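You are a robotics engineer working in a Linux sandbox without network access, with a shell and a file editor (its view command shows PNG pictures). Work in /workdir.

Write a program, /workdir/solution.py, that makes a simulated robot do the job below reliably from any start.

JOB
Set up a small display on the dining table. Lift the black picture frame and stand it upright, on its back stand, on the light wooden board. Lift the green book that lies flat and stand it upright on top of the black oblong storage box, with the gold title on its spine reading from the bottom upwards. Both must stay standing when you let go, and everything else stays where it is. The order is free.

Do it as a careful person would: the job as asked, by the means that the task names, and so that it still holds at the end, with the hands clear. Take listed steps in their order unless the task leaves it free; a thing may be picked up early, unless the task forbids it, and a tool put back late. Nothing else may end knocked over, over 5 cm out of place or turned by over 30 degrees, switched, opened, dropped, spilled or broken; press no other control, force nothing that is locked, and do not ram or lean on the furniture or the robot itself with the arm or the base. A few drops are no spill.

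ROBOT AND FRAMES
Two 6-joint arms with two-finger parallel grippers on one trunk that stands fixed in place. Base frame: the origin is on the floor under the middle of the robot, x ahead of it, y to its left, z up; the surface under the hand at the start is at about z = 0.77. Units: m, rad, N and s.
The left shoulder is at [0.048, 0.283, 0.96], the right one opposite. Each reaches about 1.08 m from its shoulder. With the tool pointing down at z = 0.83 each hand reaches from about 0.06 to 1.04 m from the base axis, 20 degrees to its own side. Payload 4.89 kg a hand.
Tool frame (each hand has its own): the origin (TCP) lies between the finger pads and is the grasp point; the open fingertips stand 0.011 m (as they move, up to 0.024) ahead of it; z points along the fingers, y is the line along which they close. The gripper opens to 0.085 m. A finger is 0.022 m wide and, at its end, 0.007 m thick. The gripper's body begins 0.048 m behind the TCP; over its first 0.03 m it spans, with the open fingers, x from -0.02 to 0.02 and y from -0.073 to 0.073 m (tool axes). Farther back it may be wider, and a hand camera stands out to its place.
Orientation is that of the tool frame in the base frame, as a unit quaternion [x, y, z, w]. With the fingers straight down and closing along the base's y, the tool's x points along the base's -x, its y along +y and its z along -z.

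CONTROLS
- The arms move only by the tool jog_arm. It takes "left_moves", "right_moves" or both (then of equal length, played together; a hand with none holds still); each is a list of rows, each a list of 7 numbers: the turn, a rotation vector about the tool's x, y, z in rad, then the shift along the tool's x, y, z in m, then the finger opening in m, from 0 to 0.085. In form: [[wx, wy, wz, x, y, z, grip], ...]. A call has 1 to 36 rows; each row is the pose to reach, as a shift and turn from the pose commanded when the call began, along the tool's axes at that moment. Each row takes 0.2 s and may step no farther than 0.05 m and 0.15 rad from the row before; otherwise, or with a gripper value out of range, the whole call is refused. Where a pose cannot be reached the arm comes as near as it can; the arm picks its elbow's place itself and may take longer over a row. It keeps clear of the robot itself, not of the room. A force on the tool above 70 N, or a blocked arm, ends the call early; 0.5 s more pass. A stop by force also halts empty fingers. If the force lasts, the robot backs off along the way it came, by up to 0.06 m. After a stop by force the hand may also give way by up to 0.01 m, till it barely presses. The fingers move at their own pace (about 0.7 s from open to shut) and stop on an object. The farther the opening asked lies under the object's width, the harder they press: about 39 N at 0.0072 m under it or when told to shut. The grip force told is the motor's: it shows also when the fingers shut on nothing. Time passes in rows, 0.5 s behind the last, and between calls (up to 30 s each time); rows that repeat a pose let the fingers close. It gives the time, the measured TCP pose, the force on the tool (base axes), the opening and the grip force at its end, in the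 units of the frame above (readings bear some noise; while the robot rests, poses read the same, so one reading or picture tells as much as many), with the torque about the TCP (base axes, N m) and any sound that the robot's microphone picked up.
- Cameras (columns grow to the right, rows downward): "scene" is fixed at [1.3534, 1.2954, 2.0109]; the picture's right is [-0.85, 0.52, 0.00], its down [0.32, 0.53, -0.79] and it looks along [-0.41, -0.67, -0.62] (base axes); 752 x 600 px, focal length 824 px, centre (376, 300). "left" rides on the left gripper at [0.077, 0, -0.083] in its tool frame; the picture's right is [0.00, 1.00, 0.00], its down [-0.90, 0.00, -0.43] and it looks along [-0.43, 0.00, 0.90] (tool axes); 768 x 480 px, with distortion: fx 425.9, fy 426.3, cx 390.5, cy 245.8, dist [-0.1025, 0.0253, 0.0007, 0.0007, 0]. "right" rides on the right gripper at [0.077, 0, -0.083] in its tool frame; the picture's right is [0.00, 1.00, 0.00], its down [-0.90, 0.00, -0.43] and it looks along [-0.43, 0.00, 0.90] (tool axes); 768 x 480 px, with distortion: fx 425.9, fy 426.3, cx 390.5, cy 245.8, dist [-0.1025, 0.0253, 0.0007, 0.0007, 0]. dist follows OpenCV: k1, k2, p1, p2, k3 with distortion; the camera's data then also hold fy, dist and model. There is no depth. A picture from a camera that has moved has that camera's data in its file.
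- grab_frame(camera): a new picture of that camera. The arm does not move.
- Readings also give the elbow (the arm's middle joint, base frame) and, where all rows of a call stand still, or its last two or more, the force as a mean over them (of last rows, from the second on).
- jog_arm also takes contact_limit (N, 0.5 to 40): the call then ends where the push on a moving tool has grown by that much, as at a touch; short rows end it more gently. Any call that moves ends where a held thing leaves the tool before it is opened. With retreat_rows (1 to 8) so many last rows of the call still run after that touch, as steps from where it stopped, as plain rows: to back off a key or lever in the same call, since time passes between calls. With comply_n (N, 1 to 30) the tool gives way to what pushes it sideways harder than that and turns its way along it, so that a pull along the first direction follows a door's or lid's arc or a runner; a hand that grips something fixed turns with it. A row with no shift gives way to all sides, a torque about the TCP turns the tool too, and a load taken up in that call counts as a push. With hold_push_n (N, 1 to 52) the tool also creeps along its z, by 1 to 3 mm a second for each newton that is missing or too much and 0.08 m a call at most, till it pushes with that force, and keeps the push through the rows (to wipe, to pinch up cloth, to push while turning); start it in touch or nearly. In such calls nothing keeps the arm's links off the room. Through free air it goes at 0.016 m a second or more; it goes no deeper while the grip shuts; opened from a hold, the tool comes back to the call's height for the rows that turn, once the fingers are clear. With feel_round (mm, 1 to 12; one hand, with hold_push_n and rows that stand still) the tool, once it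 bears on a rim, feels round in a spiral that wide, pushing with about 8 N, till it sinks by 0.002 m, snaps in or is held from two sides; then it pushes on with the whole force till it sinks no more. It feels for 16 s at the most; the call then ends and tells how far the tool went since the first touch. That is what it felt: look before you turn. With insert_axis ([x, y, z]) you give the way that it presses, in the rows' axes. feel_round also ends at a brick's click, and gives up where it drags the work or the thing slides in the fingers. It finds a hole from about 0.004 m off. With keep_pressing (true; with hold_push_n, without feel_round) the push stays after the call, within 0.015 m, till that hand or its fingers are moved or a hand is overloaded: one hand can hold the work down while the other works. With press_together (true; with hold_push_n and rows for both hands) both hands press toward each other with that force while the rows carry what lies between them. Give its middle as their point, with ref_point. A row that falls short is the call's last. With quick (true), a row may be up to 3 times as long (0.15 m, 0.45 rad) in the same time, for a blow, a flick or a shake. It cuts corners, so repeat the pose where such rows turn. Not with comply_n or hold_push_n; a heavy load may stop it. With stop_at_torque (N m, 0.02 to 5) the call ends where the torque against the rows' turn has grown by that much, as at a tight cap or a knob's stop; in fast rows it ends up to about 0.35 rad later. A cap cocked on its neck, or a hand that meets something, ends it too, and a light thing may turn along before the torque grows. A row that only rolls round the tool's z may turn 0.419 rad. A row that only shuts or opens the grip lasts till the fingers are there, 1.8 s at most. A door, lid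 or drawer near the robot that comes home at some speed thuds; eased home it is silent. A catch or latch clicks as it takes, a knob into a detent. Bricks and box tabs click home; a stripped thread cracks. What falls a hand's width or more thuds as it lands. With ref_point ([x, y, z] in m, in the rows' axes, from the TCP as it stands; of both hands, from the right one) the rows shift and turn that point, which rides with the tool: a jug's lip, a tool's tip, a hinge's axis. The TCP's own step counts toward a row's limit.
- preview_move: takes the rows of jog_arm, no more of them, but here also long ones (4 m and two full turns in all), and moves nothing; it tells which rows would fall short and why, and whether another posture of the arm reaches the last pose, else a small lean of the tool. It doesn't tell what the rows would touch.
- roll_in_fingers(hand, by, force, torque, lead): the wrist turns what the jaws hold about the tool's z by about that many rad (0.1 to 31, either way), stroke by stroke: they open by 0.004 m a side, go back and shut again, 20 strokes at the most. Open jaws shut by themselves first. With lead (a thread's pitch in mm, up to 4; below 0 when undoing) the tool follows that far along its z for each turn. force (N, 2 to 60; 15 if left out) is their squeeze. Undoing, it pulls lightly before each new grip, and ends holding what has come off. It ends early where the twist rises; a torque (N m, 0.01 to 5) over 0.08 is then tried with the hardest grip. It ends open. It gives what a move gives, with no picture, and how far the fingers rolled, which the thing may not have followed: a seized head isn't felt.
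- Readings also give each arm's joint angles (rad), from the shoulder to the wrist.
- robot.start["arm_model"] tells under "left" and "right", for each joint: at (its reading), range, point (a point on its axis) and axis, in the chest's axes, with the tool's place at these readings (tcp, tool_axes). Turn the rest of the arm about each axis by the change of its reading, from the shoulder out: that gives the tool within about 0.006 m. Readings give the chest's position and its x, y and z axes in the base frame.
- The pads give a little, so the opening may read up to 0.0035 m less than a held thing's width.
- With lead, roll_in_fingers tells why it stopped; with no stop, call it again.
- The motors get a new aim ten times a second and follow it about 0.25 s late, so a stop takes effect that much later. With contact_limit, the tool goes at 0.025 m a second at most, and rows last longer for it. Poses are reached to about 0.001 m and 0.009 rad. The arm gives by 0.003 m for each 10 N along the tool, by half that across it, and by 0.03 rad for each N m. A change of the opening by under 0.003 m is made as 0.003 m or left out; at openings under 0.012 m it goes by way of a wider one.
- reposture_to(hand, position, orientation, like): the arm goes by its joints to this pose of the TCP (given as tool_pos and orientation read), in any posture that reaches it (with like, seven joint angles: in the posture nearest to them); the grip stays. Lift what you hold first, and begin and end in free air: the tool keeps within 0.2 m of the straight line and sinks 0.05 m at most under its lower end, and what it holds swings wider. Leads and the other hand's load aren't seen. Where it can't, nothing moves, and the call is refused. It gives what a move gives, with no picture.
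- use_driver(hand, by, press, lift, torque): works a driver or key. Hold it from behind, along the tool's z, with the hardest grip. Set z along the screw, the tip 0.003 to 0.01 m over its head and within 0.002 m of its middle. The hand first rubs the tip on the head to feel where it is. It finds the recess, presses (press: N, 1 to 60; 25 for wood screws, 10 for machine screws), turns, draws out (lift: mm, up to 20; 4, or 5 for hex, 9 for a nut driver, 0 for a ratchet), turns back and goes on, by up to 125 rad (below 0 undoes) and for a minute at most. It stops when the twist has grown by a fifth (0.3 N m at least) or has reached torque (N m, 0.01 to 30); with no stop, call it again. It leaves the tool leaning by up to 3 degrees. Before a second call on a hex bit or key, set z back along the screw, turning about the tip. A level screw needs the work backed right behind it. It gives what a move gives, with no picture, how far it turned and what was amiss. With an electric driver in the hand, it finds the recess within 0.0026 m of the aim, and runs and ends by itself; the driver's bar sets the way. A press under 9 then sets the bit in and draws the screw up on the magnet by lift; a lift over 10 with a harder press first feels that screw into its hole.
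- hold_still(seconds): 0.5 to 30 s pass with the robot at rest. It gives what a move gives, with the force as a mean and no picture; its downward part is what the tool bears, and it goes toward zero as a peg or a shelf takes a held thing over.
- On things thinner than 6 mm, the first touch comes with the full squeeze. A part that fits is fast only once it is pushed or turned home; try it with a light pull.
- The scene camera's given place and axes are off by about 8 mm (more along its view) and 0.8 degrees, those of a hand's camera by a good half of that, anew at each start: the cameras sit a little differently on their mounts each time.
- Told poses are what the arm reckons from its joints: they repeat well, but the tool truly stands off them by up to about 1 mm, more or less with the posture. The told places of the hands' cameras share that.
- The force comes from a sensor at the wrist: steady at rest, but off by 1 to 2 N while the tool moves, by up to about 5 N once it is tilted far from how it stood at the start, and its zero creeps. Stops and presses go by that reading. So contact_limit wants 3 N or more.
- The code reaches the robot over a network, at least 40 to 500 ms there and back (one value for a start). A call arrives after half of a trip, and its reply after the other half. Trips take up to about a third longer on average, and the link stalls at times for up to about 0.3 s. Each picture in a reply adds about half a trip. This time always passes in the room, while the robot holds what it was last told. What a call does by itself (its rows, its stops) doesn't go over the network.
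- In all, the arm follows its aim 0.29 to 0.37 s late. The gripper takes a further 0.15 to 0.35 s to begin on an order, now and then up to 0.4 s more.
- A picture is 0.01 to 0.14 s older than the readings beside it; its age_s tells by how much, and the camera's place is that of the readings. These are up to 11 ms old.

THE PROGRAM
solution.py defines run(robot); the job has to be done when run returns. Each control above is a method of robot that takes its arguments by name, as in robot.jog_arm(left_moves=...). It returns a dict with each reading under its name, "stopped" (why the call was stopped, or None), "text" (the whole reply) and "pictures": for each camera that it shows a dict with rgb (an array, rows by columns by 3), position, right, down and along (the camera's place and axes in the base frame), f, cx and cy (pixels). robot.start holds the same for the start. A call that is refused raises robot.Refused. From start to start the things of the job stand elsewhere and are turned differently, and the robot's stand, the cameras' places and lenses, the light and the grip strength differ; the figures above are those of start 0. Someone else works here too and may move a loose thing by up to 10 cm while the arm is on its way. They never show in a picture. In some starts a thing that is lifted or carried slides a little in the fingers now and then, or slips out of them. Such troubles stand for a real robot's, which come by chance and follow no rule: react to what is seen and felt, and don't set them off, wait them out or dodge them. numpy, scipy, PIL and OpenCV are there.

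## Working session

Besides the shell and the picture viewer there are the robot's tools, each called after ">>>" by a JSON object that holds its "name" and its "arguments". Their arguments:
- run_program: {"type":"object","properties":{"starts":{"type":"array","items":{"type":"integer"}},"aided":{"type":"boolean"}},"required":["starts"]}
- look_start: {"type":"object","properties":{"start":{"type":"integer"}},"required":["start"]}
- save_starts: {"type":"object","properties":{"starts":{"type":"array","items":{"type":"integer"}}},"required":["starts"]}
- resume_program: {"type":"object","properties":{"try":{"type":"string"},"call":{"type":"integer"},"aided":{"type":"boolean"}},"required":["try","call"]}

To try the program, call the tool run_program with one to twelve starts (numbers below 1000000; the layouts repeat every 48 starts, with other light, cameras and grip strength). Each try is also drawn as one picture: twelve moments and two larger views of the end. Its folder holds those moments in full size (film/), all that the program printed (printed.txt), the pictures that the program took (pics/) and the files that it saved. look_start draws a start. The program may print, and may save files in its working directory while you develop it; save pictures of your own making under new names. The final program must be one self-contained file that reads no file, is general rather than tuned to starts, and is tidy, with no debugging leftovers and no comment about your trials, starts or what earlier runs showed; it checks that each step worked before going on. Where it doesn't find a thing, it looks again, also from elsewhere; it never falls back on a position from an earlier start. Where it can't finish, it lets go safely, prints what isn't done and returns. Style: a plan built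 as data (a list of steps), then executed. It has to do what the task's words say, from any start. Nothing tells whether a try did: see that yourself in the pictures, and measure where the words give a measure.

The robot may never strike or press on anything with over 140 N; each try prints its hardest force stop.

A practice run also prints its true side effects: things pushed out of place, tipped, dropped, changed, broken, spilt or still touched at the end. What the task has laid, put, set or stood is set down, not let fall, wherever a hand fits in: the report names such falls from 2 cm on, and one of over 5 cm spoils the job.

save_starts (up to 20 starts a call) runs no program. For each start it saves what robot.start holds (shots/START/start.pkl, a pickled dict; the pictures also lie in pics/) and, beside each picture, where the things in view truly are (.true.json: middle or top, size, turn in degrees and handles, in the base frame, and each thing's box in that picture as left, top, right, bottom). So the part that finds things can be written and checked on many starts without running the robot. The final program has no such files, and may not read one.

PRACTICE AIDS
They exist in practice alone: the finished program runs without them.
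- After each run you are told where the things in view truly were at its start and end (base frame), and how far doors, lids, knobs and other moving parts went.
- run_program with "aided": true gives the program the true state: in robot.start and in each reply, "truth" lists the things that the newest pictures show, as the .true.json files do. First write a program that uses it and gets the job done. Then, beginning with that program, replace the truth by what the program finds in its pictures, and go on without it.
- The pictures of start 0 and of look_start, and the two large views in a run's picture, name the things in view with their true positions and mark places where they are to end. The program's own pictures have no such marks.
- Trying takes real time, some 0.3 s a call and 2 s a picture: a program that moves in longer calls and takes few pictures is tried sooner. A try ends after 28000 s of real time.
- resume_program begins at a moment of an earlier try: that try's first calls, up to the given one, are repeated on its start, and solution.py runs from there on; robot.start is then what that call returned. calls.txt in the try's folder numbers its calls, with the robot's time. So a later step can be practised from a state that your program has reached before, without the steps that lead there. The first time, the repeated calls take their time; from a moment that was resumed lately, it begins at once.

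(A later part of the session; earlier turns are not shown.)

```bash
cd /workdir/dev; cat parts/50_view.py parts/60_sight.py
```

```text
# ---------------------------------------------------------------- pictures

BLACK, GREEN, TAN, PALE = range(4)
# The mix of log red, green and blue that rises where a picture passes on to each colour.
CUES = np.array([(-1.5, 0, 1), (-1.5, 1.5, 0), (-1, 2.6, -1), (-0.3, 0.8, 0)], np.float32)
# What else may show at an edge of each colour: between the book's green covers lie its pale pages.
OR_ELSE = np.array([BLACK, PALE, TAN, PALE])

# What a camera sees of each thing.
Part = namedtuple("Part", "block rounding colour")
PANE = block((-0.106, -0.0035, 0.039), (0.106, 0.009, 0.291))
PANEL = SHAPES["frame"][0].corners()[[0, -1]]
LOOKS = {
    "frame": [Part(block(PANEL[0], (0.145, 0.011, 0.039)), 0.0035, BLACK),
              Part(block((-0.145, -0.011, 0.291), PANEL[1]), 0.0035, BLACK),
              Part(block(PANEL[0], (-0.106, 0.011, FRAME_HEIGHT)), 0.0035, BLACK),
              Part(block((0.106, -0.011, 0), PANEL[1]), 0.0035, BLACK),
              Part(PANE, 0, PALE), Part(SHAPES["frame"][1], 0.001, BLACK)],
    "book": [Part(SHAPES["book"][0], 0.001, GREEN)],
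    "board": [Part(SHAPES["board"][0], 0.004, TAN)],
    "box": [Part(SHAPES["box"][0], 0.01, BLACK)],
}


def edges_of(part, spacing=0.012):
    """Points along a part's twelve edges, each with the normals of the two faces that meet there."""
    half, rows = part.block.half - part.rounding, []
    for axis, signs in itertools.product(range(3), itertools.product((-1, 1), repeat=2)):
        first, second = np.delete(np.eye(3), axis, 0) * np.array(signs)[:, None]
        count = int(2 * half[axis] / spacing)
        rows += [((first + second) * half + np.eye(3)[axis] * (i - (count - 1) / 2) * spacing, first, second)
                 for i in range(count)]
    points, first, second = np.swapaxes(rows, 0, 1)
    return apply(part.block.pose, points), first, second


EDGES = {name: [edges_of(part) for part in parts] for name, parts in LOOKS.items()}


def entry(solid, eye, points):
    """How far along each ray from the eye (0) to a point (1) a block is met; infinite where it is missed."""
    origin, rays = (eye - solid.pose[:3, 3]) @ solid.pose[:3, :3], (points - eye) @ solid.pose[:3, :3] + 1e-12
    ends = (-solid.half - origin) / rays, (solid.half - origin) / rays
    enters, leaves = np.minimum(*ends).max(-1), np.maximum(*ends).min(-1)
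    return np.where((enters < leaves) & (leaves > 0), enters, np.inf)


def ramp(value, low, high):
    return np.clip((value - low) / (high - low), 0, 1)


def sample(image, pixels):
    """An image's values at pixels (..., 2)."""
    flat = np.zeros((pixels.size // 2048 + 1, 1024, 2), np.float32)
    flat.reshape(-1)[:pixels.size] = pixels.ravel()
    values = cv2.remap(image, flat, None, cv2.INTER_LINEAR, borderMode=cv2.BORDER_REPLICATE)
    return values.reshape((-1,) + image.shape[2:])[:pixels.size // 2].reshape(pixels.shape[:-1] + image.shape[2:])


class View:
    """One picture with its camera's lens and pose, and the spheres (centres, radii) of the arms that may hide things."""

    def __init__(self, picture, spheres):
        self.spheres = spheres
        self.told = self.pose = camera_pose(picture)
        self.focal = np.array([picture["f"], picture.get("fy", picture["f"])])
        self.centre = np.array([picture["cx"], picture["cy"]])
        self.distortion = picture.get("dist", np.zeros(5))
        self.rgb = picture["rgb"]
        logs = np.log(cv2.GaussianBlur(self.rgb.astype(np.float32), (0, 0), 0.8) + 12)
        self.cues = logs @ CUES.T
        light, red, yellow = logs[..., 1], logs[..., 0] - logs[..., 1], logs[..., 1] - logs[..., 2]
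        green = ramp(0.5 * yellow - red, 0.08, 0.25)
        self.colours = np.stack([
            ramp(self.cues[..., BLACK], -2.85, -2.35) * (1 - green), green,
            ramp(yellow - 0.8 * red, -0.06, 0.04) * ramp(light, 4.2, 4.8) * ramp(yellow, -0.03, 0.1) * (1 - green),
            ramp(-red, -0.25, -0.1) * ramp(light, 3.9, 4.7) * (1 - green)], -1)

    @property
    def eye(self):
        return self.pose[:3, 3]

    def project(self, points):
        """Pixels of points, and whether they lie in the picture."""
        local = (points - self.eye) @ self.pose[:3, :3]
        flat = np.clip(local[..., :2] / np.maximum(local[..., 2:], 1e-3), -1.5, 1.5)
        k1, k2, p1, p2, k3 = self.distortion
        r2, tangential = (flat ** 2).sum(-1, keepdims=True), np.array([p2, p1])
        bent = flat * (1 + r2 * (k1 + r2 * (k2 + r2 * k3)) + 2 * (flat @ tangential)[..., None]) + r2 * tangential
        pixels = bent * self.focal + self.centre
        inside = (pixels > 4).all(-1) & (pixels < np.array(self.rgb.shape[1::-1]) - 5).all(-1)
        return pixels, inside & (local[..., 2] > 0.03)

    def sees(self, points, world):
        """Whether points lie in the picture, and behind neither an arm nor one of the things."""
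        rays, centres, radii = points - self.eye, self.spheres[0] - self.eye, self.spheres[1]
        length, squares = np.linalg.norm(rays, axis=-1), (centres ** 2).sum(1)
        ahead = (squares > (radii + 0.004) ** 2) & (centres @ self.pose[:3, 2] > 0)
        along = unit(rays) @ centres[ahead].T
        crossed = (along > np.sqrt(squares[ahead] - radii[ahead] ** 2)) & (along < length[:, None])
        clear = self.project(points)[1] & ~crossed.any(1)
        for solid in solids(world, ("canister",)):
            clear &= entry(solid, self.eye, points) > 1 - 0.003 / length
        return clear

    def outline(self, name, place, others):
        """Where a thing's outline should show: points (base frame), their outward normals and the colours inside."""
        eye, found = apply(inverse(place), self.eye)[0], []
        for part, (points, first, second) in zip(LOOKS[name], EDGES[name]):
            facing = [((eye - points) * face).sum(1, keepdims=True) for face in (first, second)]
            rim = (facing[0] * facing[1] < 0)[:, 0]
            normals = unit(first * np.abs(facing[1]) + second * np.abs(facing[0]))[rim]
            points = points[rim] + part.rounding * normals
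            shows = np.ones(len(points), bool)
            for beside in LOOKS[name]:
                if beside.colour != part.colour:
                    shows &= entry(beside.block, eye, points - 0.0005 * normals) > 0.999
                elif beside is not part:
                    shows &= np.isinf(entry(beside.block, eye, points + 0.003 * normals))
            found.append((points[shows], normals[shows], np.full(shows.sum(), part.colour)))
        points, normals, colours = (np.concatenate(column) for column in zip(*found))
        points, normals = apply(place, points), normals @ place[:3, :3].T
        shows = self.sees(points, others)
        return points[shows], normals[shows], colours[shows]

    def edges(self, points, normals, colours, reach):
        """For points of an outline: pixels outward to the best edge near each, its strength, and pixels a metre."""
        pixels = self.project(points)[0]
        outward = (self.project(points + 1e-4 * normals)[0] - pixels) / 1e-4
        scale, outward = np.linalg.norm(outward, axis=1), unit(outward)
        offsets = np.arange(-np.ceil(2.5 * reach) - 3, np.ceil(2.5 * reach) + 4)
        taps = (pixels[:, None, None] + offsets[:, None, None] * outward[:, None, None]
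                + np.array([-2, 0, 2])[:, None] * (outward[:, ::-1] * (1, -1))[:, None, None])
        rows = np.arange(len(points))
        profile = sample(self.cues, taps).mean(2)
        step = (profile[:, :-4] + profile[:, 1:-3] - profile[:, 3:-1] - profile[:, 4:]) / 2
        step = np.maximum(step[rows, :, colours], 0.7 * step[rows, :, OR_ELSE[colours]])
        before, peak, after, offsets = step[:, :-2], step[:, 1:-1], step[:, 2:], offsets[3:-3]
        strength = ramp(peak, 0.08, 0.4) * ((peak >= before) & (peak > after))
        best = (strength * np.exp(-0.5 * (offsets / reach) ** 2) * (1 + 0.3 * np.minimum(peak, 1))).argmax(1)
        before, peak, after = before[rows, best], peak[rows, best], after[rows, best]
        fine = 0.5 * (after - before) / np.maximum(2 * peak - before - after, 1e-6)
        return offsets[best] + np.clip(fine, -0.5, 0.5), strength[rows, best], scale

    def title_sense(self, book):
        """+1 or -1 as a title on the book's +x face reads along or against its z; 0 if none can be read there."""
        across, along = np.meshgrid(np.linspace(-0.016, 0.016, 65), np.linspace(0.025, 0.175, 301), indexing="ij")
        pixels, inside = self.project(apply(book, np.stack([np.full_like(along, 0.075), across, along], -1)))
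        if not inside.all() or sample(self.colours, pixels)[10:-10, :, GREEN].mean() < 0.25:
            return 0
        ink = cv2.GaussianBlur(np.log(sample(self.rgb.astype(np.float32), pixels)[..., 0] + 12), (0, 0), 0.8)
        strokes = np.abs(ink[:, 2:] - ink[:, :-2]).mean(1)
        strokes -= strokes.min()
        # More letters rise above the band of the small ones than hang below it.
        first, last = np.flatnonzero(strokes >= 0.6 * strokes.max())[[0, -1]]
        above, below = strokes[max(first - 9, 0):max(first - 2, 0)].sum(), strokes[last + 3:last + 10].sum()
        if strokes.max() < 0.06 or max(above, below) < 1.25 * min(above, below):
            return 0
        return 1 if above > below else -1

# ---------------------------------------------------------------- finding the things

CAMERAS = ("scene", "left", "right")
CAMERA_DOUBT = np.array([[0.006] * 3 + [0.01] * 3] + [[0.003] * 3 + [0.005] * 3] * 2).ravel()
CAMERA_DRIFT = np.array([[0.0001] * 6] + [[0.0004] * 6] * 2).ravel()

# A thing's supposed pose, and how far it may be off: shifts along and turns about the axes of the anchor.
Guess = namedtuple("Guess", "place anchor doubt")
# A fitted pose; of its outline so many points are in view, and so many lie on edges.
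Fit = namedtuple("Fit", "place visible support")


def nudge(amounts):
    return pose(Rotation.from_rotvec(amounts[3:]).as_matrix(), amounts[:3])


def leverage(anchor, points, normals):
    """How far points move along their normals for each shift along and turn about the anchor's axes."""
    return np.hstack([normals @ anchor[:3, :3], np.cross(points - anchor[:3, 3], normals) @ anchor[:3, :3]])


def resting(name, place, slack=0.02):
    """Guess for a thing that rests on a known level."""
    return Guess(place, shift(middle(name, place)), np.array([slack, slack, 0.0005, 0.001, 0.001, 6 * slack]))


def stencil(name, rest):
    """Points of a resting thing and round it, with the colour and the weight by which each speaks for it."""
    if name == "frame":
        bars = [(x, 0, z) for x in np.linspace(-0.125, 0.125, 7) for z in (0.02, 0.31)]
        bars += [(x, 0, z) for x in (-0.125, 0.125) for z in (0.08, 0.165, 0.25)]
        pane = [(x, 0, z) for x in (-0.08, 0, 0.08) for z in (0.08, 0.165, 0.25)]
        beside = [(x, 0, z) for x in (-0.175, 0.175) for z in (0.02, 0.08, 0.165, 0.25, 0.31)]
        beside += [(x, 0, 0.37) for x in np.linspace(-0.125, 0.125, 5)]
        groups = [(apply(rest, bars), BLACK, 0.7), (apply(rest, pane), PALE, 0.3), (apply(rest, beside), BLACK, -0.4)]
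    else:
        body = corners(name, rest)
        low, high, colour = body.min(0), body.max(0), LOOKS[name][0].colour
        levels = [high[2]] if high[2] - low[2] < 0.05 else [low[2] + 0.02, high[2]]
        groups = []
        for margin, weight in ((-0.012, 1), (0.022, -0.6)):
            xs, ys = (np.linspace(low[axis] - margin, high[axis] + margin, 6) for axis in (0, 1))
            rim = [(x, y, z) for x in xs for y in ys for z in levels if x in xs[[0, -1]] or y in ys[[0, -1]]]
            groups.append((np.array(rim), colour, weight))
    return [(point, colour, weight / len(points)) for points, colour, weight in groups for point in points]


class Sight:
    """Finds things in the three cameras' pictures, and learns meanwhile how the cameras truly sit."""

    def __init__(self):
        self.views = []
        self.mounts, self.covariance = np.zeros(len(CAMERA_DOUBT)), np.diag(CAMERA_DOUBT ** 2)

    def show(self, pictures, spheres):
        self.views = [View(pictures[camera], spheres) for camera in CAMERAS]
        self.covariance = self.covariance + np.diag(CAMERA_DRIFT ** 2)
        self._mount(self.mounts)

    def _mount(self, mounts):
        for view, amounts in zip(self.views, mounts.reshape(-1, 6)):
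            view.pose = view.told @ nudge(amounts)

    def candidates(self, name, rest, others, count=4):
        """The poses, a rest shifted over the table and turned, at which the colours best suit a thing."""
        cell, pad = 0.01, 25
        xs, ys = np.arange(0.25 - pad * cell, 1.3 + pad * cell, cell), np.arange(-0.7 - pad * cell, 0.6 + pad * cell, cell)
        ground, marks, layers = np.array(list(itertools.product(xs, ys, [0]))), stencil(name, rest), {}
        for height in {round(point[2], 3) for point, _, _ in marks}:
            points, total, weight = ground + height * UP, 0.1, 0.4
            for view in self.views:
                seen = view.sees(points, others)[:, None]
                total, weight = total + seen * sample(view.colours, view.project(points)[0]), weight + seen
            layers[height] = np.moveaxis((total / weight).reshape(len(xs), len(ys), -1), 2, 0).astype(np.float32)
        yaws = np.radians(np.arange(0, 180, 5))
        scores = np.zeros((len(yaws), len(xs) - 2 * pad, len(ys) - 2 * pad), np.float32)
        for score, yaw in zip(scores, yaws):
            cells = np.round(apply(turn(UP, yaw), [point for point, _, _ in marks])[:, :2] / cell).astype(int) + pad
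            for (i, j), (point, colour, weight) in zip(cells, marks):
                score += weight * layers[round(point[2], 3)][colour, i:i + len(score), j:j + score.shape[1]]
        found, best = [], scores.max()
        while len(found) < count and scores.max() > max(0.15, 0.6 * best):
            k, i, j = np.unravel_index(scores.argmax(), scores.shape)
            found.append(standing(xs[i + pad], ys[j + pad], 0, yaws[k]) @ rest)
            scores[np.arange(k - 4, k + 5) % len(yaws), max(i - 5, 0):i + 6, max(j - 5, 0):j + 6] = 0
        return found

    def fit(self, guesses, others, learn=False):
        """Shift the guessed things, and the cameras on their mounts, till the outlines lie on the pictures' edges."""
        size = len(self.mounts)
        prior = block_diag(np.linalg.inv(self.covariance), *[np.diag(guess.doubt ** -2.0) for guess in guesses.values()])
        state = mean = np.concatenate([self.mounts, np.zeros(6 * len(guesses))])
        for reach in (9, 6, 4, 2.5, 1.5, 1.5):
            self._mount(state[:size])
            places = {name: guess.anchor @ nudge(amounts) @ inverse(guess.anchor) @ guess.place
                      for (name, guess), amounts in zip(guesses.items(), state[size:].reshape(-1, 6))}
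            slopes, offsets, strengths, fits = [], [], [], {}
            for number, (name, guess) in enumerate(guesses.items()):
                around = {other: place for other, place in {**others, **places}.items() if other != name}
                visible = support = 0
                for camera, view in enumerate(self.views):
                    points, normals, colours = view.outline(name, places[name], around)
                    offset, strength, scale = view.edges(points, normals, colours, reach)
                    slope = np.zeros((len(points), len(state)))
                    slope[:, 6 * camera:6 * camera + 6] = -leverage(view.pose, points, normals)
                    slope[:, size + 6 * number:size + 6 * number + 6] = leverage(guess.anchor, points, normals)
                    # An edge is good to about a pixel, and the shapes to half a millimetre.
                    error = np.hypot(1, 0.0005 * scale)
                    slopes.append(slope * (scale / error)[:, None])
                    offsets.append(offset / error)
                    strengths.append(strength)
                    visible += len(points)
                    support += (np.minimum(2 * strength, 1) * (np.abs(offset) < 1.8 * error)).sum()
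                fits[name] = Fit(places[name], visible, support)
            slopes, offsets, strengths = np.vstack(slopes), np.concatenate(offsets), np.concatenate(strengths)
            change = np.zeros(len(state))
            for tolerance in (reach, 0.6 * reach, 0.4 * reach, 0.4 * reach):
                # Neighbouring points err alike, so each counts for only a share.
                weights = 0.15 * strengths / (1 + ((offsets - slopes @ change) / max(tolerance, 1)) ** 2) ** 2
                information = prior + slopes.T @ (weights[:, None] * slopes)
                change = np.linalg.solve(information, slopes.T @ (weights * offsets) + prior @ (mean - state))
            state = state + change
        if learn:
            self.mounts, self.covariance = state[:size], np.linalg.inv(information)[:size, :size]
        self._mount(self.mounts)
        return fits

    def find(self, name, rests, others, known=None):
        """The best fit of a thing among its known pose and those that the colours suggest; None if there is none."""
        places = [place for rest in rests for place in self.candidates(name, rest, others)]
        if name == "frame":
            places += [place @ turn(UP, np.pi) for place in places]
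        fits = [self.fit({name: resting(name, place)}, others)[name] for place in places]
        return sorted(fits, key=lambda fit: 0.3 * fit.visible - fit.support)
```

```bash
cd /workdir/dev; cat aided1.py lib.py data.py p1.py p3.py p5.py t2.py t3.py; ls ../runs
```

```text
import pickle
say=print
def print(*a): say(*a,file=open('log.txt','a'))
np.set_printoptions(precision=3,suppress=True,linewidth=170)
MOUNT=pose(np.array([[0,-0.9026,-0.4305],[1,0,0],[0,-0.4305,0.9026]]),(0.077,0,-0.083))
def aimed(eye,target):
    z=unit(np.array(target,float)-eye); x=unit(np.cross(UP,z))
    return pose(np.stack([x,np.cross(z,x),z],1),eye)
POSTS={'right':((0.30,-0.40,1.50),(0.76,-0.14,0.8)),'left':((0.30,0.42,1.50),(0.70,-0.08,0.8))}
class Work:
    def __init__(s,robot):
        s.rig=Rig(robot); s.world={}; s.log=[]; s.update(robot.start['truth'])
    def update(s,T):
        W=s.world
        for t in T:
            n=t['name'];a=np.radians(t['yaw']); old=dict(W)
            if n=='standing picture': W['frame']=standing(*t['centre'][:2],t['foot_top_z'][0],a)@shift((0,-0.05,0))
            if n=='board': W['board']=standing(*t['top'][:2],0.77,a)
            if n=='black storage box': W['box']=standing(*t['centre'][:2],0.77,a)
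            if n=='tea canister': W['canister']=standing(*t['centre'][:2],0.77,0)
            if n=='book':
                if t['tilt']>45: W['book']=shift(t['centre'])@pose(np.array([[0,0,-1],[1,0,0],[0,-1,0.]]))@shift((0,0,-0.1))
                else: W['book']=shift(t['centre'])@turn(UP,a+np.pi/2)@shift((0,0,-0.1))
            if n in ('board','black storage box','tea canister') or not s.log or s.log[-1]['tag'].split()[-1] in ('survey','waiting','spine','done'):
                for k in old:
                    if gap(old[k],W[k])[0]>0.005: say('MOVED',k,s.rig.reading['clock'],old[k][:2,3],W[k][:2,3],s.log[-1]['tag'] if s.log else '')
    def look(s,tag):
        pics={}; T={}
        for c in ('scene','left','right'):
            rep=s.rig.robot.grab_frame(camera=c); p=dict(rep['pictures'][c]); p['rgb']=cv2.imencode('.png',p['rgb'])[1]; pics[c]=p
            for t in rep['truth']: T[t['name']]=t
        s.update(T.values())
        s.log.append(dict(tag=tag,pictures=pics,truth=T,reading={k:v for k,v in s.rig.reading.items() if k not in('pictures','truth','text')},grip=getattr(s,'grip',None)))
        pickle.dump(s.log,open('looks.pkl','wb'))
        print('look',tag,s.rig.reading['clock'],[(n[:5],t['centre'],t['yaw'],t['tilt']) for n,t in T.items() if n in('book','standing picture')])
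    def show(s,h,tag):
        l=s.rig.reading; print(' ',tag,l['clock'],l['stopped'],'p',l[h+'_tool_pos'],'F',l[h+'_force'],'T',l[h+'_wrist_torque'],'w',l[h+'_gripper_width'],l[h+'_grasp_force'])
    def travel(s,h,q):
        for _ in range(3):
            way=Planner(s.rig,s.world,h,None).space().route(s.rig.joints(h),q)
            if way is None: raise Trouble('no route')
            st=s.rig.follow(h,np.array(way[1:]),BRISK)
            if not st: return
            say('travel stopped',st,s.rig.joints(h),np.array(way))
        raise Trouble('travel')
    def post(s,h,eye,target):
        s.travel(h,s.rig.arms[h].joints((aimed(eye,target)@inverse(MOUNT))[None],1)[0])
    def job(s,h,name,base):
        rig=s.rig; key=None
        for k in range(4):
            P=Planner(rig,s.world,h,name); pick=P.plan(key)
            if pick is None: raise Trouble('no pick')
            key=pick.key
            if k and gap(rig.tool(h),P.arm.tool(pick.enter[0]))[0]<0.015 and np.abs(rig.joints(h)-pick.enter[0]).max()<0.3: break
            print('pick',key,pick.narrow); s.travel(h,pick.enter[0]); s.look(name+' waiting')
        st=rig.follow(h,pick.enter,GENTLE,contact_limit=6); s.show(h,'entered')
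        if st: raise Trouble(st)
        s.look(name+' entered')
        if pick.tip is not None:
            rig.set_fingers(h,pick.narrow+0.004,4); s.show(h,'narrow')
            rig.go(h,pick.tip,GENTLE); s.show(h,'tipped'); s.look(name+' tipped')
        rig.set_fingers(h,0.0,6); s.show(h,'closed'); s.grip=grip=pick.grip
        if rig.width(h)<0.015: raise Trouble('empty')
        way,goal=P.carry(rig.tool(h),grip,pick.bend)
        rig.go(h,way[:5],GENTLE); s.show(h,'lifted'); s.look(name+' lifted')
        b0=s.world[base].copy()
        st=rig.follow(h,way[5:],CARRY); s.show(h,'carried'); s.look(name+' carried')
        if st: raise Trouble(st)
        if gap(b0,s.world[base])[0]>0.005:
            way,goal=P.carry(rig.tool(h),grip,1); rig.go(h,way,CARRY); s.look(name+' carried')
        st=rig.follow(h,rig.straight(h,raised(goal@grip,-0.015)),Pace(0.004,0.04),contact_limit=9); s.show(h,'lowered'); say(name,pick.key,'dz %.3f'%(rig.tool(h)[2,3]-(goal@grip)[2,3]))
        s.look(name+' lowered')
        rig.set_fingers(h,OPEN,8); s.show(h,'opened'); s.grip=None
        rig.go(h,P.leaves(rig.tool(h),1),CARRY); s.look(name+' left')
        s.post(h,*POSTS[h]); s.look(name+' done')
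def run(robot):
    w=Work(robot); rig=w.rig
    for h in POSTS: w.post(h,*POSTS[h])
    w.look('survey')
    for h,name,base in (('right','frame','board'),('left','book','box')):
        if name=='book':
            c=middle('book',w.world['book']); w.post('left',c+(0,0.27,0.22),c+(0,0.05,0)); w.look('spine')
        for attempt in range(3):
            try:
                w.job(h,name,base); break
            except Trouble as e:
                print('TROUBLE',e); say('TROUBLE',name,rig.reading['clock'],rig.reading[h+'_tool_pos'],str(e)[:90]); print(rig.reading['text']); rig.feel('left'); w.grip=None; w.look('trouble')
                t=w.log[-1]['truth'].get('book' if name=='book' else 'standing picture'); say(t and (t['centre'],t['tilt']))
                if not t or (name=='frame' and t['tilt']>5) or (name=='book' and t['centre'][2]<0.92): return
                rig.set_fingers(h,OPEN,4)
                try: rig.follow(h,rig.straight(h,backed(rig.tool(h),0.04)),GENTLE)
                except Trouble: pass
import sys,pickle,glob,json,time
import numpy as np
np.set_printoptions(precision=3,suppress=True,linewidth=170)
def load(maxn=99):
    src=''.join(open(f).read() for f in sorted(glob.glob('/workdir/dev/parts/*.py')) if int(f.split('/')[-1][:2])<=maxn)
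    open('/workdir/dev/_all.py','w').write(src)
    import importlib; sys.path.insert(0,'/workdir/dev'); return importlib.import_module('_all')
def truth(i):
    T={}
    for c in ['scene','left','right']:
        for t in json.load(open(f'/workdir/shots/{i}/pics/000_{c}.true.json'))['things']: T[t['name']]=t
    return T
def world_of(m,T):
    W={}
    for n,t in T.items():
        a=np.radians(t['yaw'])
        if n=='standing picture': W['frame']=m.standing(*t['centre'][:2],t['foot_top_z'][0],a)@m.shift((0,-0.05,0))
        if n=='board': W['board']=m.standing(*t['top'][:2],0.77,a)
        if n=='black storage box': W['box']=m.standing(*t['centre'][:2],0.77,a)
        if n=='tea canister': W['canister']=m.standing(*t['centre'][:2],0.77,0)
        if n=='book':
            if t['tilt']>45: W['book']=m.shift(t['centre'])@m.pose(np.array([[0,0,-1],[1,0,0],[0,-1,0.]]))@m.shift((0,0,-0.1))
            else: W['book']=m.shift(t['centre'])@m.turn(m.UP,a+np.pi/2)@m.shift((0,0,-0.1))
    return W
class FakeRobot:
    def __init__(s,i): s.start=pickle.load(open(f'/workdir/shots/{i}/start.pkl','rb'))
def setq(m,rig,h,q):
    from scipy.spatial.transform import Rotation
    T=rig.arms[h].tool(q); rig.reading=dict(rig.reading); rig.reading[h+'_joint angles']=np.insert(q,2,0); rig.reading[h+'_tool_pos']=T[:3,3]; rig.reading[h+'_orientation']=Rotation.from_matrix(T[:3,:3]).as_quat()
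import sys; sys.path.insert(0,'/workdir/dev')
from lib import *
import cv2
class R: pass
def run_looks(run):
    return pickle.load(open(f'/workdir/runs/{run}/looks.pkl','rb'))
_s0=None
def rig_for(m,reading,start=None):
    global _s0
    if _s0 is None: _s0=FakeRobot(0)
    rig=m.Rig(start or _s0); rig.reading=reading; return rig
def pics(l):
    return {c:dict(p,rgb=cv2.imdecode(p['rgb'],1)) if p['rgb'].ndim<3 else p for c,p in l['pictures'].items()}
def spheres(rig):
    a=[rig.spheres(h) for h in ('left','right')]
    return np.concatenate([x[0] for x in a]),np.concatenate([x[1] for x in a])
def shot(i):
    s=FakeRobot(i).start
    return dict(tag='start',pictures=s['pictures'],truth=truth(i),reading=s,grip=None)
RUNS=[r.split('/')[-2] for r in sorted(glob.glob('/workdir/runs/*/looks.pkl'))]
def draw(m,v,W,sp,scale=1):
    im=cv2.resize(np.clip(v.rgb,0,255).astype(np.uint8),None,fx=scale,fy=scale,interpolation=cv2.INTER_CUBIC)
    for n in m.LOOKS:
        if n in W:
            P,N,C=v.outline(n,W,sp)
            for p,c in zip(v.project(P)[0],C): cv2.circle(im,tuple(np.round(((p+0.5)*scale-0.5)*16).astype(int)),16,(0,255,255) if c!='pale' else (255,0,255),-1,cv2.LINE_AA,4)
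    return im
def save(im,n='v'): cv2.imwrite(f'/workdir/dev/{n}.png',im[...,::-1])
def draw(m,v,W,scale=1,col=None):
    im=cv2.resize(v.rgb,None,fx=scale,fy=scale,interpolation=cv2.INTER_CUBIC)
    for n in m.LOOKS:
        if n in W:
            P,N,C=v.outline(n,W[n],{k:p for k,p in W.items() if k!=n})
            o,s,sc=v.edges(P,N,C,1.5)
            for p,ok in zip(v.project(P)[0],(s>0.25)&(abs(o)<1.8*np.hypot(1,0.0005*sc))): cv2.circle(im,tuple(np.round(((p+0.5)*scale-0.5)*16).astype(int)),16,(0,255,255) if ok else (255,0,255),-1,cv2.LINE_AA,4)
    return im
def sheet(m,S,W): return np.hstack([cv2.copyMakeBorder(draw(m,v,W),0,600-v.rgb.shape[0],0,0,0) for v in S.views])
def err(m,n,a,b):
    d=m.middle(n,a)-m.middle(n,b); syms=[np.eye(4)] if n=='frame' else [np.eye(4),m.turn(m.UP,np.pi)]
    if n=='book': syms+=[m.turn(m.X,np.pi),m.turn(m.Y,np.pi)]
    return np.append(d*1000,np.degrees(min(m.gap(a@s,b)[1] for s in syms)))
def RESTS(m):
    T=m.shift((0,0,0.77))
    return dict(book=[m.shift((0,0,0.933))@m.pose(np.array([[0,0,-1],[1,0,0],[0,-1,0.]]))@m.shift((0,0,-0.1))],frame=[T],box=[T],board=[T])
from data import *
m=load(60)
L=[(r,run_looks(r)[0]) for r in RUNS] if sys.argv[1]=='s' else [(i,shot(i)) for i in range(36)]
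for r,l in L:
    rig=rig_for(m,l['reading']); T=world_of(m,l['truth']); S=m.Sight(); t=time.time(); S.show(pics(l),spheres(rig)); W={}; out=''
    for n,rests in RESTS(m).items():
        F=S.find(n,rests,W)
        if F:
            W[n]=F[0].place; bad=[f for f in F if np.abs(err(m,n,f.place,F[0].place)).max()>20]
            out+=' %s %.2f/%d(%s)'%(n,F[0].support/F[0].visible,F[0].visible,'%.2f'%(bad[0].support/bad[0].visible) if bad else '')
    F=S.fit({n:m.resting(n,p) for n,p in W.items()},{},True)
    print(r,out,'%.1fs'%(time.time()-t),' '.join('%s'%np.round(err(m,n,f.place,T[n])[[0,1,3]]).astype(int) for n,f in F.items() if n in T))
from data import *
m=load(60)
from collections import defaultdict
E=defaultdict(list)
for r in RUNS:
    LL=run_looks(r); S=m.Sight(); W={}; out=''
    for l in LL:
        tag=l['tag']; rig=rig_for(m,l['reading']); T=world_of(m,l['truth']); S.show(pics(l),spheres(rig))
        if tag=='trouble' or 'tipped' in tag: continue
        held=tag.split()[0] if tag.split()[-1] in('lifted','carried','lowered') else None
        if not W:
            for n,rests in RESTS(m).items(): W[n]=S.find(n,rests,W)[0].place
        G={}
        for n in W:
            if n==held:
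                tool=rig.tool('right' if n=='frame' else 'left')
                if 'lifted' in tag: inhand=l['grip']
                G[n]=m.Guess(tool@m.inverse(inhand),tool,np.array([0.01,0.001,0.02,0.03,0.1,0.015]))
            else:
                if n in T and (np.abs(err(m,n,W[n],T[n])).max()>12 or abs(W[n][2,3]-T[n][2,3])>0.002 or abs(W[n][2,2]-T[n][2,2])>1e-4): W[n]=m.shift((0.004,-0.004,0))@T[n]
                G[n]=m.resting(n,W[n])
        F=S.fit(G,{},True); W={n:f.place for n,f in F.items()}
        if held:
            inhand=m.inverse(W[held])@tool
            c=np.array(l['truth']['book' if held=='book' else 'standing picture']['centre']); mine=m.apply(W[held],(0,0,0.1) if held=='book' else (0,0.05,0.165))[0]
            d=(mine-c)*1000; E[tag].append(d); g=m.inverse(l['grip'])@inhand
            out+=' %s%s s%.0f r%.0f %.2f'%(tag[0]+tag.split()[1][:3],np.round(d).astype(int),g[2,3]*1000,np.degrees(m.rotvec(g)[1]),F[held].support/F[held].visible)
        for n in W:
            if n!=held and n in T: E[tag,n].append(np.append(err(m,n,W[n],T[n])[[0,1,3]],F[n].support/max(F[n].visible,1)))
    print(r[2:],out)
for k,v in E.items():
    v=np.array(v)
    if isinstance(k,str): print(k,'rms',np.sqrt((v**2).mean(0)))
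    elif k[0] in('survey','frame waiting','frame carried','frame done','book waiting','book entered','book carried','book done'): print(k,'mean',v[:,:2].mean(0).round(1),'rms',np.sqrt((v**2).mean(0))[:3].round(1),'max',np.abs(v).max(0)[:3].round(1),'support min %.2f'%v[:,3].min())
from data import *
m=load(60)
ims=[]
for r in RUNS:
    S=m.Sight()
    for l in run_looks(r):
        if l['tag'] in('survey','frame waiting','spine'):
            rig=rig_for(m,l['reading']); T=world_of(m,l['truth']); T.pop('canister',0)
            S.show(pics(l),spheres(rig)); F=S.fit({n:m.resting(n,p,0.01) for n,p in T.items()},{},True)
        if l['tag']=='spine':
            v=S.views[1]; B=F['book'].place
            y,z=np.meshgrid(np.linspace(-0.013,0.013,53),np.linspace(0.022,0.178,313),indexing='ij')
            px=v.project(m.apply(B,np.stack([0*y+0.075,y,z],-1).reshape(-1,3)))[0].reshape(y.shape+(2,))
            strip=m.sample(v.rgb.astype(np.float32),px); green=m.sample(v.colours,px)[...,1].mean()
            g=cv2.GaussianBlur(np.log(strip[...,0]+12),(0,0),0.8)
            prof=np.abs(g[:,2:]-g[:,:-2]).mean(1)
            p=np.clip(prof-prof.min(),0,None); p/=p.max()
            band=np.flatnonzero(p>0.6); up=p[max(band[0]-9,0):band[0]-2].sum(); dn=p[band[-1]+3:band[-1]+10].sum()
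            print(r,'green %.2f max %.3f min %.3f'%(green,prof.max(),prof.min()),band[[0,-1]],'up %.2f dn %.2f'%(up,dn))
            pl=np.zeros((53,100,3),np.uint8)
            for i,q in enumerate(p): pl[i,:int(q*99)]=255
            ims.append(np.hstack([strip.astype(np.uint8),pl]))
if len(ims)%2: ims.append(ims[0])
save(cv2.resize(np.hstack([np.vstack(ims[::2]),np.vstack(ims[1::2])]),None,fx=1.5,fy=1.5))
import sys; sys.path.insert(0,'/workdir/dev')
from lib import *
m=load(40)
for i in range(36):
    rig=m.Rig(FakeRobot(i)); W=world_of(m,truth(i))
    setq(m,rig,'left',np.array([-0.46,-0.3,1.0,.75,1.28,-1.35]))
    P=m.FramePlanner(rig,W,'right','frame'); t=time.time(); p=P.pick(None,(0,10,18)); out=''
    if p is None:
        c=P.corner_pick()
        if c:
            way=P.drawing(P.arm.tool(c.enter[-1]),c.grip); F=P.arm.tool(way[-1])@m.inverse(c.grip); out='draw %s %.2f'%(c.key,m.gap(F,W['frame'])[0]); W['frame']=F; P=m.FramePlanner(rig,W,'right','frame')
        p=P.pick()
    if p is None: print(i,'none',out,time.time()-t); continue
    tool=P.arm.tool((p.enter if p.tip is None else p.tip)[-1]); lift=P.lift(tool,p.grip); way,goal=P.carry(P.arm.tool(lift[-1]),p.grip)
    F=tool@m.inverse(p.grip); L=P.arm.tool(lift)@m.inverse(p.grip); tilted=[m.underside('frame',f)-0.77 for f in L if f[2,2]<0.999]
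    print(i,out,p.key,'tilt %.0f'%np.degrees(np.arccos(min(1,F[2,2]))),'drift %.2f'%np.hypot(*(L[-1]-L[0])[:2,3]),'tilted up to %.3f'%max(tilted+[0]),'q3min %.2f'%min(way[:,2].min(),p.enter[:,2].min()),len(way),'zmax %.2f'%P.arm.tool(way)[:,2,3].max(),'%.1fs'%(time.time()-t))
import sys; sys.path.insert(0,'/workdir/dev')
from lib import *
m=load(40)
for i in range(0,36):
    rig=m.Rig(FakeRobot(i)); W=world_of(m,truth(i))
    setq(m,rig,'right',np.array([-0.46,-0.3,1.0,.75,1.28,-1.35]))
    W['frame']=W['board']@m.shift((0,-0.05,0.02))
    P=m.BookPlanner(rig,W,'left','book'); t=time.time(); p=P.pick(None)
    if p is None: print(i,'none',time.time()-t); continue
    tool=P.arm.tool(P.lift(P.arm.tool(p.enter[-1]),p.grip)[-1]); way,goal=P.carry(tool,p.grip)
    B=P.arm.tool(way)@m.inverse(p.grip)
    rel=m.inverse(W['box'])@goal
    t1=time.time(); r=P.room.route(np.array([-0.236,-0.236,1.899,1.578,1.241,-1.826]),p.enter[0])
    print(i,p.key,'off',rel[:2,3].round(2),'%.0f'%np.degrees(m.heading(rel)),'q3min %.2f'%way[:,2].min(),len(way),'zmax %.2f'%P.arm.tool(way)[:,2,3].max(),'%.1fs'%(t1-t), r and len(r),'%.1f'%(time.time()-t1))
003_start5
004_start23
004_start29
005_start0
005_start10
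005_start21
005_start24
006_start5
007_start0
007_start1
007_start11
007_start12
007_start13
007_start2
007_start3
007_start4
007_start6
007_start7
007_start8
007_start9
```

View /workdir/start0/pics/000_scene.png

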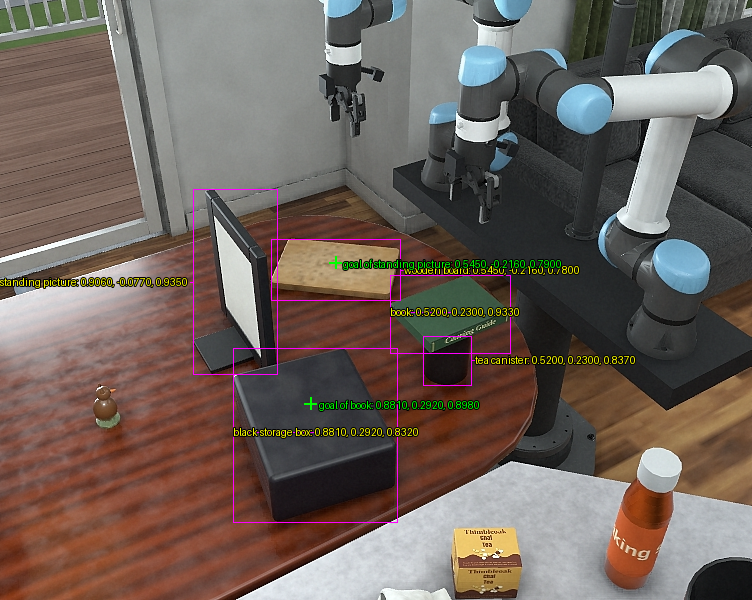

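```bash
cd /workdir; grep -v '^look' runs/007_start0/log.txt | cut -c1-220; grep -h lowered runs/007_*/log.txt | grep -v '^look' | cut -c1-200 | sed 's/force on the tool changed/FCH/' ; cd dev; python p3.py 2>&1 | head -17 | cut -c1-260
```

```text
pick (-30, 1, 0) None
  entered 16.1 None p [0.8562, -0.0754, 1.0788] F [-1.1, -2.0, 0.9] T [0.2, -0.13, -0.12] w 0.0851 0.1
  closed 20.2 None p [0.8559, -0.0755, 1.079] F [-0.9, -2.0, 0.8] T [0.24, -0.13, -0.12] w 0.022 38.2
  lifted 22.6 None p [0.8564, -0.0758, 1.1293] F [-1.2, -1.9, -6.4] T [0.19, -0.13, -0.13] w 0.022 37.8
  carried 28.2 None p [0.5119, -0.253, 1.1282] F [-1.6, -0.9, -6.0] T [0.08, -0.24, -0.18] w 0.022 38.4
  lowered 30.8 stopped in row 7 (right hand): the force on the tool changed by as much as was asked; the commanded pose now lies on the row's line, as far along as the tool got p [0.512, -0.2537, 1.1153] F [-1.9, -1.3, -
  opened 36.0 None p [0.5122, -0.2537, 1.1157] F [-1.9, -1.1, 0.4] T [0.16, -0.25, -0.21] w 0.0851 0.1
pick (10, 1) None
  entered 58.8 None p [0.4415, 0.2299, 0.9334] F [0.3, -1.7, 3.8] T [0.03, 0.49, 0.24] w 0.0851 0.1
  closed 62.8 None p [0.4413, 0.23, 0.933] F [0.1, -1.7, 3.5] T [0.06, 0.43, 0.24] w 0.026 38.0
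  lifted 65.4 None p [0.4419, 0.2299, 0.9731] F [0.3, -1.5, -2.1] T [0.06, 0.82, 0.19] w 0.026 38.6
  carried 79.2 None p [0.881, 0.2918, 1.1017] F [0.2, 0.0, -5.2] T [0.0, -0.04, -0.02] w 0.026 39.1
  lowered 82.7 stopped in row 12 (left hand): the force on the tool changed by as much as was asked; the commanded pose now lies on the row's line, as far along as the tool got p [0.8808, 0.292, 1.074] F [0.2, 0.0, -2.4]
  opened 86.8 None p [0.8819, 0.2913, 1.0734] F [0.5, 0.1, 0.7] T [-0.01, 0.08, -0.01] w 0.0851 0.0
  lowered 30.8 stopped in row 7 (right hand): the FCH by as much as was asked; the commanded pose now lies on the row's line, as far along as the tool got p [0.512, -0.2537, 1.11
  lowered 82.7 stopped in row 12 (left hand): the FCH by as much as was asked; the commanded pose now lies on the row's line, as far along as the tool got p [0.8808, 0.292, 1.074
  lowered 33.1 stopped in row 11 (right hand): the FCH by as much as was asked; the commanded pose now lies on the row's line, as far along as the tool got p [0.4724, -0.2038, 1.
  lowered 89.2 stopped in row 13 (left hand): the FCH by as much as was asked; the commanded pose now lies on the row's line, as far along as the tool got p [0.899, 0.2088, 1.071
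  lowered 37.3 stopped in row 12 (right hand): the FCH by as much as was asked; the commanded pose now lies on the row's line, as far along as the tool got p [0.5879, -0.383, 1.0
  lowered 90.1 stopped in row 12 (left hand): the FCH by as much as was asked; the commanded pose now lies on the row's line, as far along as the tool got p [0.7798, 0.294, 1.074
  lowered 46.5 stopped in row 7 (right hand): the FCH by as much as was asked; the commanded pose now lies on the row's line, as far along as the tool got p [0.3905, -0.1584, 1.1
  lowered 115.4 stopped in row 7 (left hand): the FCH by as much as was asked; the commanded pose now lies on the row's line, as far along as the tool got p [0.8007, 0.3809, 1.09
  lowered 38.3 stopped in row 12 (right hand): the FCH by as much as was asked; the commanded pose now lies on the row's line, as far along as the tool got p [0.4786, -0.2375, 1.
  lowered 95.1 stopped in row 12 (left hand): the FCH by as much as was asked; the commanded pose now lies on the row's line, as far along as the tool got p [0.8131, 0.2117, 1.07
  lowered 35.7 stopped in row 10 (right hand): the FCH by as much as was asked; the commanded pose now lies on the row's line, as far along as the tool got p [0.5687, -0.3566, 1.
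  lowered 92.3 stopped in row 11 (left hand): the FCH by as much as was asked; the commanded pose now lies on the row's line, as far along as the tool got p [0.8308, 0.177, 1.078
  lowered 66.0 stopped in row 4 (right hand): the FCH by as much as was asked; the commanded pose now lies on the row's line, as far along as the tool got p [0.5688, -0.1851, 1.1
  lowered 122.0 stopped in row 6 (left hand): the FCH by as much as was asked; the commanded pose now lies on the row's line, as far along as the tool got p [0.8373, 0.1997, 1.09
  lowered 40.9 stopped in row 11 (right hand): the FCH by as much as was asked; the commanded pose now lies on the row's line, as far along as the tool got p [0.4387, -0.129, 1.1
  lowered 94.8 stopped in row 12 (left hand): the FCH by as much as was asked; the commanded pose now lies on the row's line, as far along as the tool got p [0.7696, 0.3159, 1.07
  lowered 58.6 stopped in row 9 (right hand): the FCH by as much as was asked; the commanded pose now lies on the row's line, as far along as the tool got p [0.4455, -0.2267, 1.1
  lowered 110.2 stopped in row 11 (left hand): the FCH by as much as was asked; the commanded pose now lies on the row's line, as far along as the tool got p [0.8905, 0.2747, 1.0
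  lowered 34.6 stopped in row 12 (right hand): the FCH by as much as was asked; the commanded pose now lies on the row's line, as far along as the tool got p [0.5894, -0.1535, 1.
  lowered 91.0 stopped in row 13 (left hand): the FCH by as much as was asked; the commanded pose now lies on the row's line, as far along as the tool got p [0.8437, 0.2522, 1.07
  lowered 33.5 stopped in row 12 (right hand): the FCH by as much as was asked; the commanded pose now lies on the row's line, as far along as the tool got p [0.5035, -0.2723, 1.
5_start0 
5_start10  flif[ 1 -1  0] s1 r-0 0.98 fcar[-1  0  1] s-5 r-2 0.93 flow[-1  1  1] s-5 r-1 0.93 blif[-2  2  0] s2 r0 0.85 bcar[1 2 2] s-15 r0 0.98 blow[1 2 3] s-14 r0 0.98
5_start21  flif[0 2 0] s-0 r1 0.87 fcar[1 0 2] s-5 r1 0.83 flow[2 0 1] s-6 r1 0.82
5_start24  flif[ 1 -2  0] s-0 r-0 0.94 fcar[ 2 -1  0] s-1 r0 0.77 flow[ 2 -1  0] s-0 r0 0.78 blif[ 0 -1  1] s1 r0 0.80 bcar[ 1 -1  0] s-3 r4 0.73 blow[ 1 -1  0] s-3 r4 0.74
7_start0  flif[2 0 1] s0 r0 0.92 fcar[1 0 1] s-13 r-1 0.99 flow[2 1 1] s-13 r-0 0.98 blif[1 1 1] s-0 r0 0.81 bcar[ 1 -1  1] s1 r0 0.79 blow[1 0 1] s1 r0 0.76
7_start1  flif[-1 -1  0] s0 r0 0.88 fcar[0 1 0] s-1 r0 0.82 flow[0 1 0] s-0 r0 0.84 blif[0 1 0] s1 r-1 0.95 bcar[0 0 0] s3 r-2 0.94 blow[0 0 2] s4 r-1 0.91
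7_start11  flif[ 1 -1  0] s0 r0 0.89 fcar[ 1 -3  1] s2 r0 0.74 flow[ 1 -3  0] s2 r-0 0.78 blif[-1 -1  0] s1 r-0 0.92 bcar[0 1 2] s2 r-0 0.80 blow[0 1 2] s2 r-0 0.79
7_start12  flif[2 2 0] s0 r-0 0.80 fcar[1 1 1] s-15 r0 0.86 flow[1 1 1] s-15 r-0 0.85 blif[ 2 -2  1] s-2 r-1 0.88 bcar[ 2 -1  1] s-17 r-2 0.82 blow[ 1 -2  1] s-17 r-1 0.83
7_start13  flif[1 0 0] s0 r-0 0.95 fcar[ 2 -1  0] s-0 r-0 0.88 flow[ 2 -1  1] s0 r-0 0.89 blif[2 0 0] s-2 r-0 0.93 bcar[1 0 2] s-1 r-0 0.91 blow[0 0 2] s-1 r-0 0.91
7_start2  flif[1 0 0] s-0 r0 0.84 fcar[-1 -1  1] s-5 r0 0.82 flow[ 0 -1  1] s-5 r0 0.88 blif[2 1 1] s-1 r-0 0.73 bcar[2 1 1] s-2 r-1 0.73 blow[ 2 -3  0] s-4 r-3 0.72
7_start3  flif[ 0 -1  0] s-38 r-0 0.86 fcar[-12  20  13] s-45 r1 0.25 flif[ 1 -1  0] s-28 r2 0.87 fcar[0 1 0] s-26 r2 0.96 flow[0 1 0] s-26 r1 0.96 blif[-1 -2  0] s-1 r-0 0.84 bcar[-2 -2  1] s-21 r1 0.97 blow[-2 -1  1] s-21 r0 0.95
7_start4 
7_start6  flif[ 0 -1  0] s-1 r0 0.90 fcar[-2  0  1] s-1 r0 0.86 flow[-2 -1  0] s-2 r0 0.87 blif[-2 -1  0] s1 r-0 0.88 bcar[ 2 -2  3] s3 r-0 0.86 blow[ 1 -2  2] s2 r-0 0.84
7_start7  flif[ 2 -1  0] s-0 r-0 0.89 fcar[0 1 2] s-4 r-0 0.90 flow[0 1 2] s-4 r-0 0.92 blif[1 1 1] s-1 r1 0.78 bcar[-1  0  3] s2 r-0 0.81 blow[0 1 4] s3 r-0 0.75
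7_start8  flif[-1 -1 -1] s-0 r-0 0.90 fcar[-1 -1  2] s2 r-1 0.90 flow[-2 -1  2] s2 r-0 0.92 blif[0 1 0] s-1 r-0 0.82 bcar[1 0 0] s1 r-0 0.80 blow[1 0 1] s1 r-0 0.80
7_start9  flif[0 0 1] s1 r0 0.88 fcar[-2  0  1] s1 r0 0.92 flow[-2  0  1] s0 r-0 0.93
('survey', 'book') mean [0.9 0.4] rms [2.5 2.2 0.4] max [4.3 4.3 0.6] support min 0.82
```

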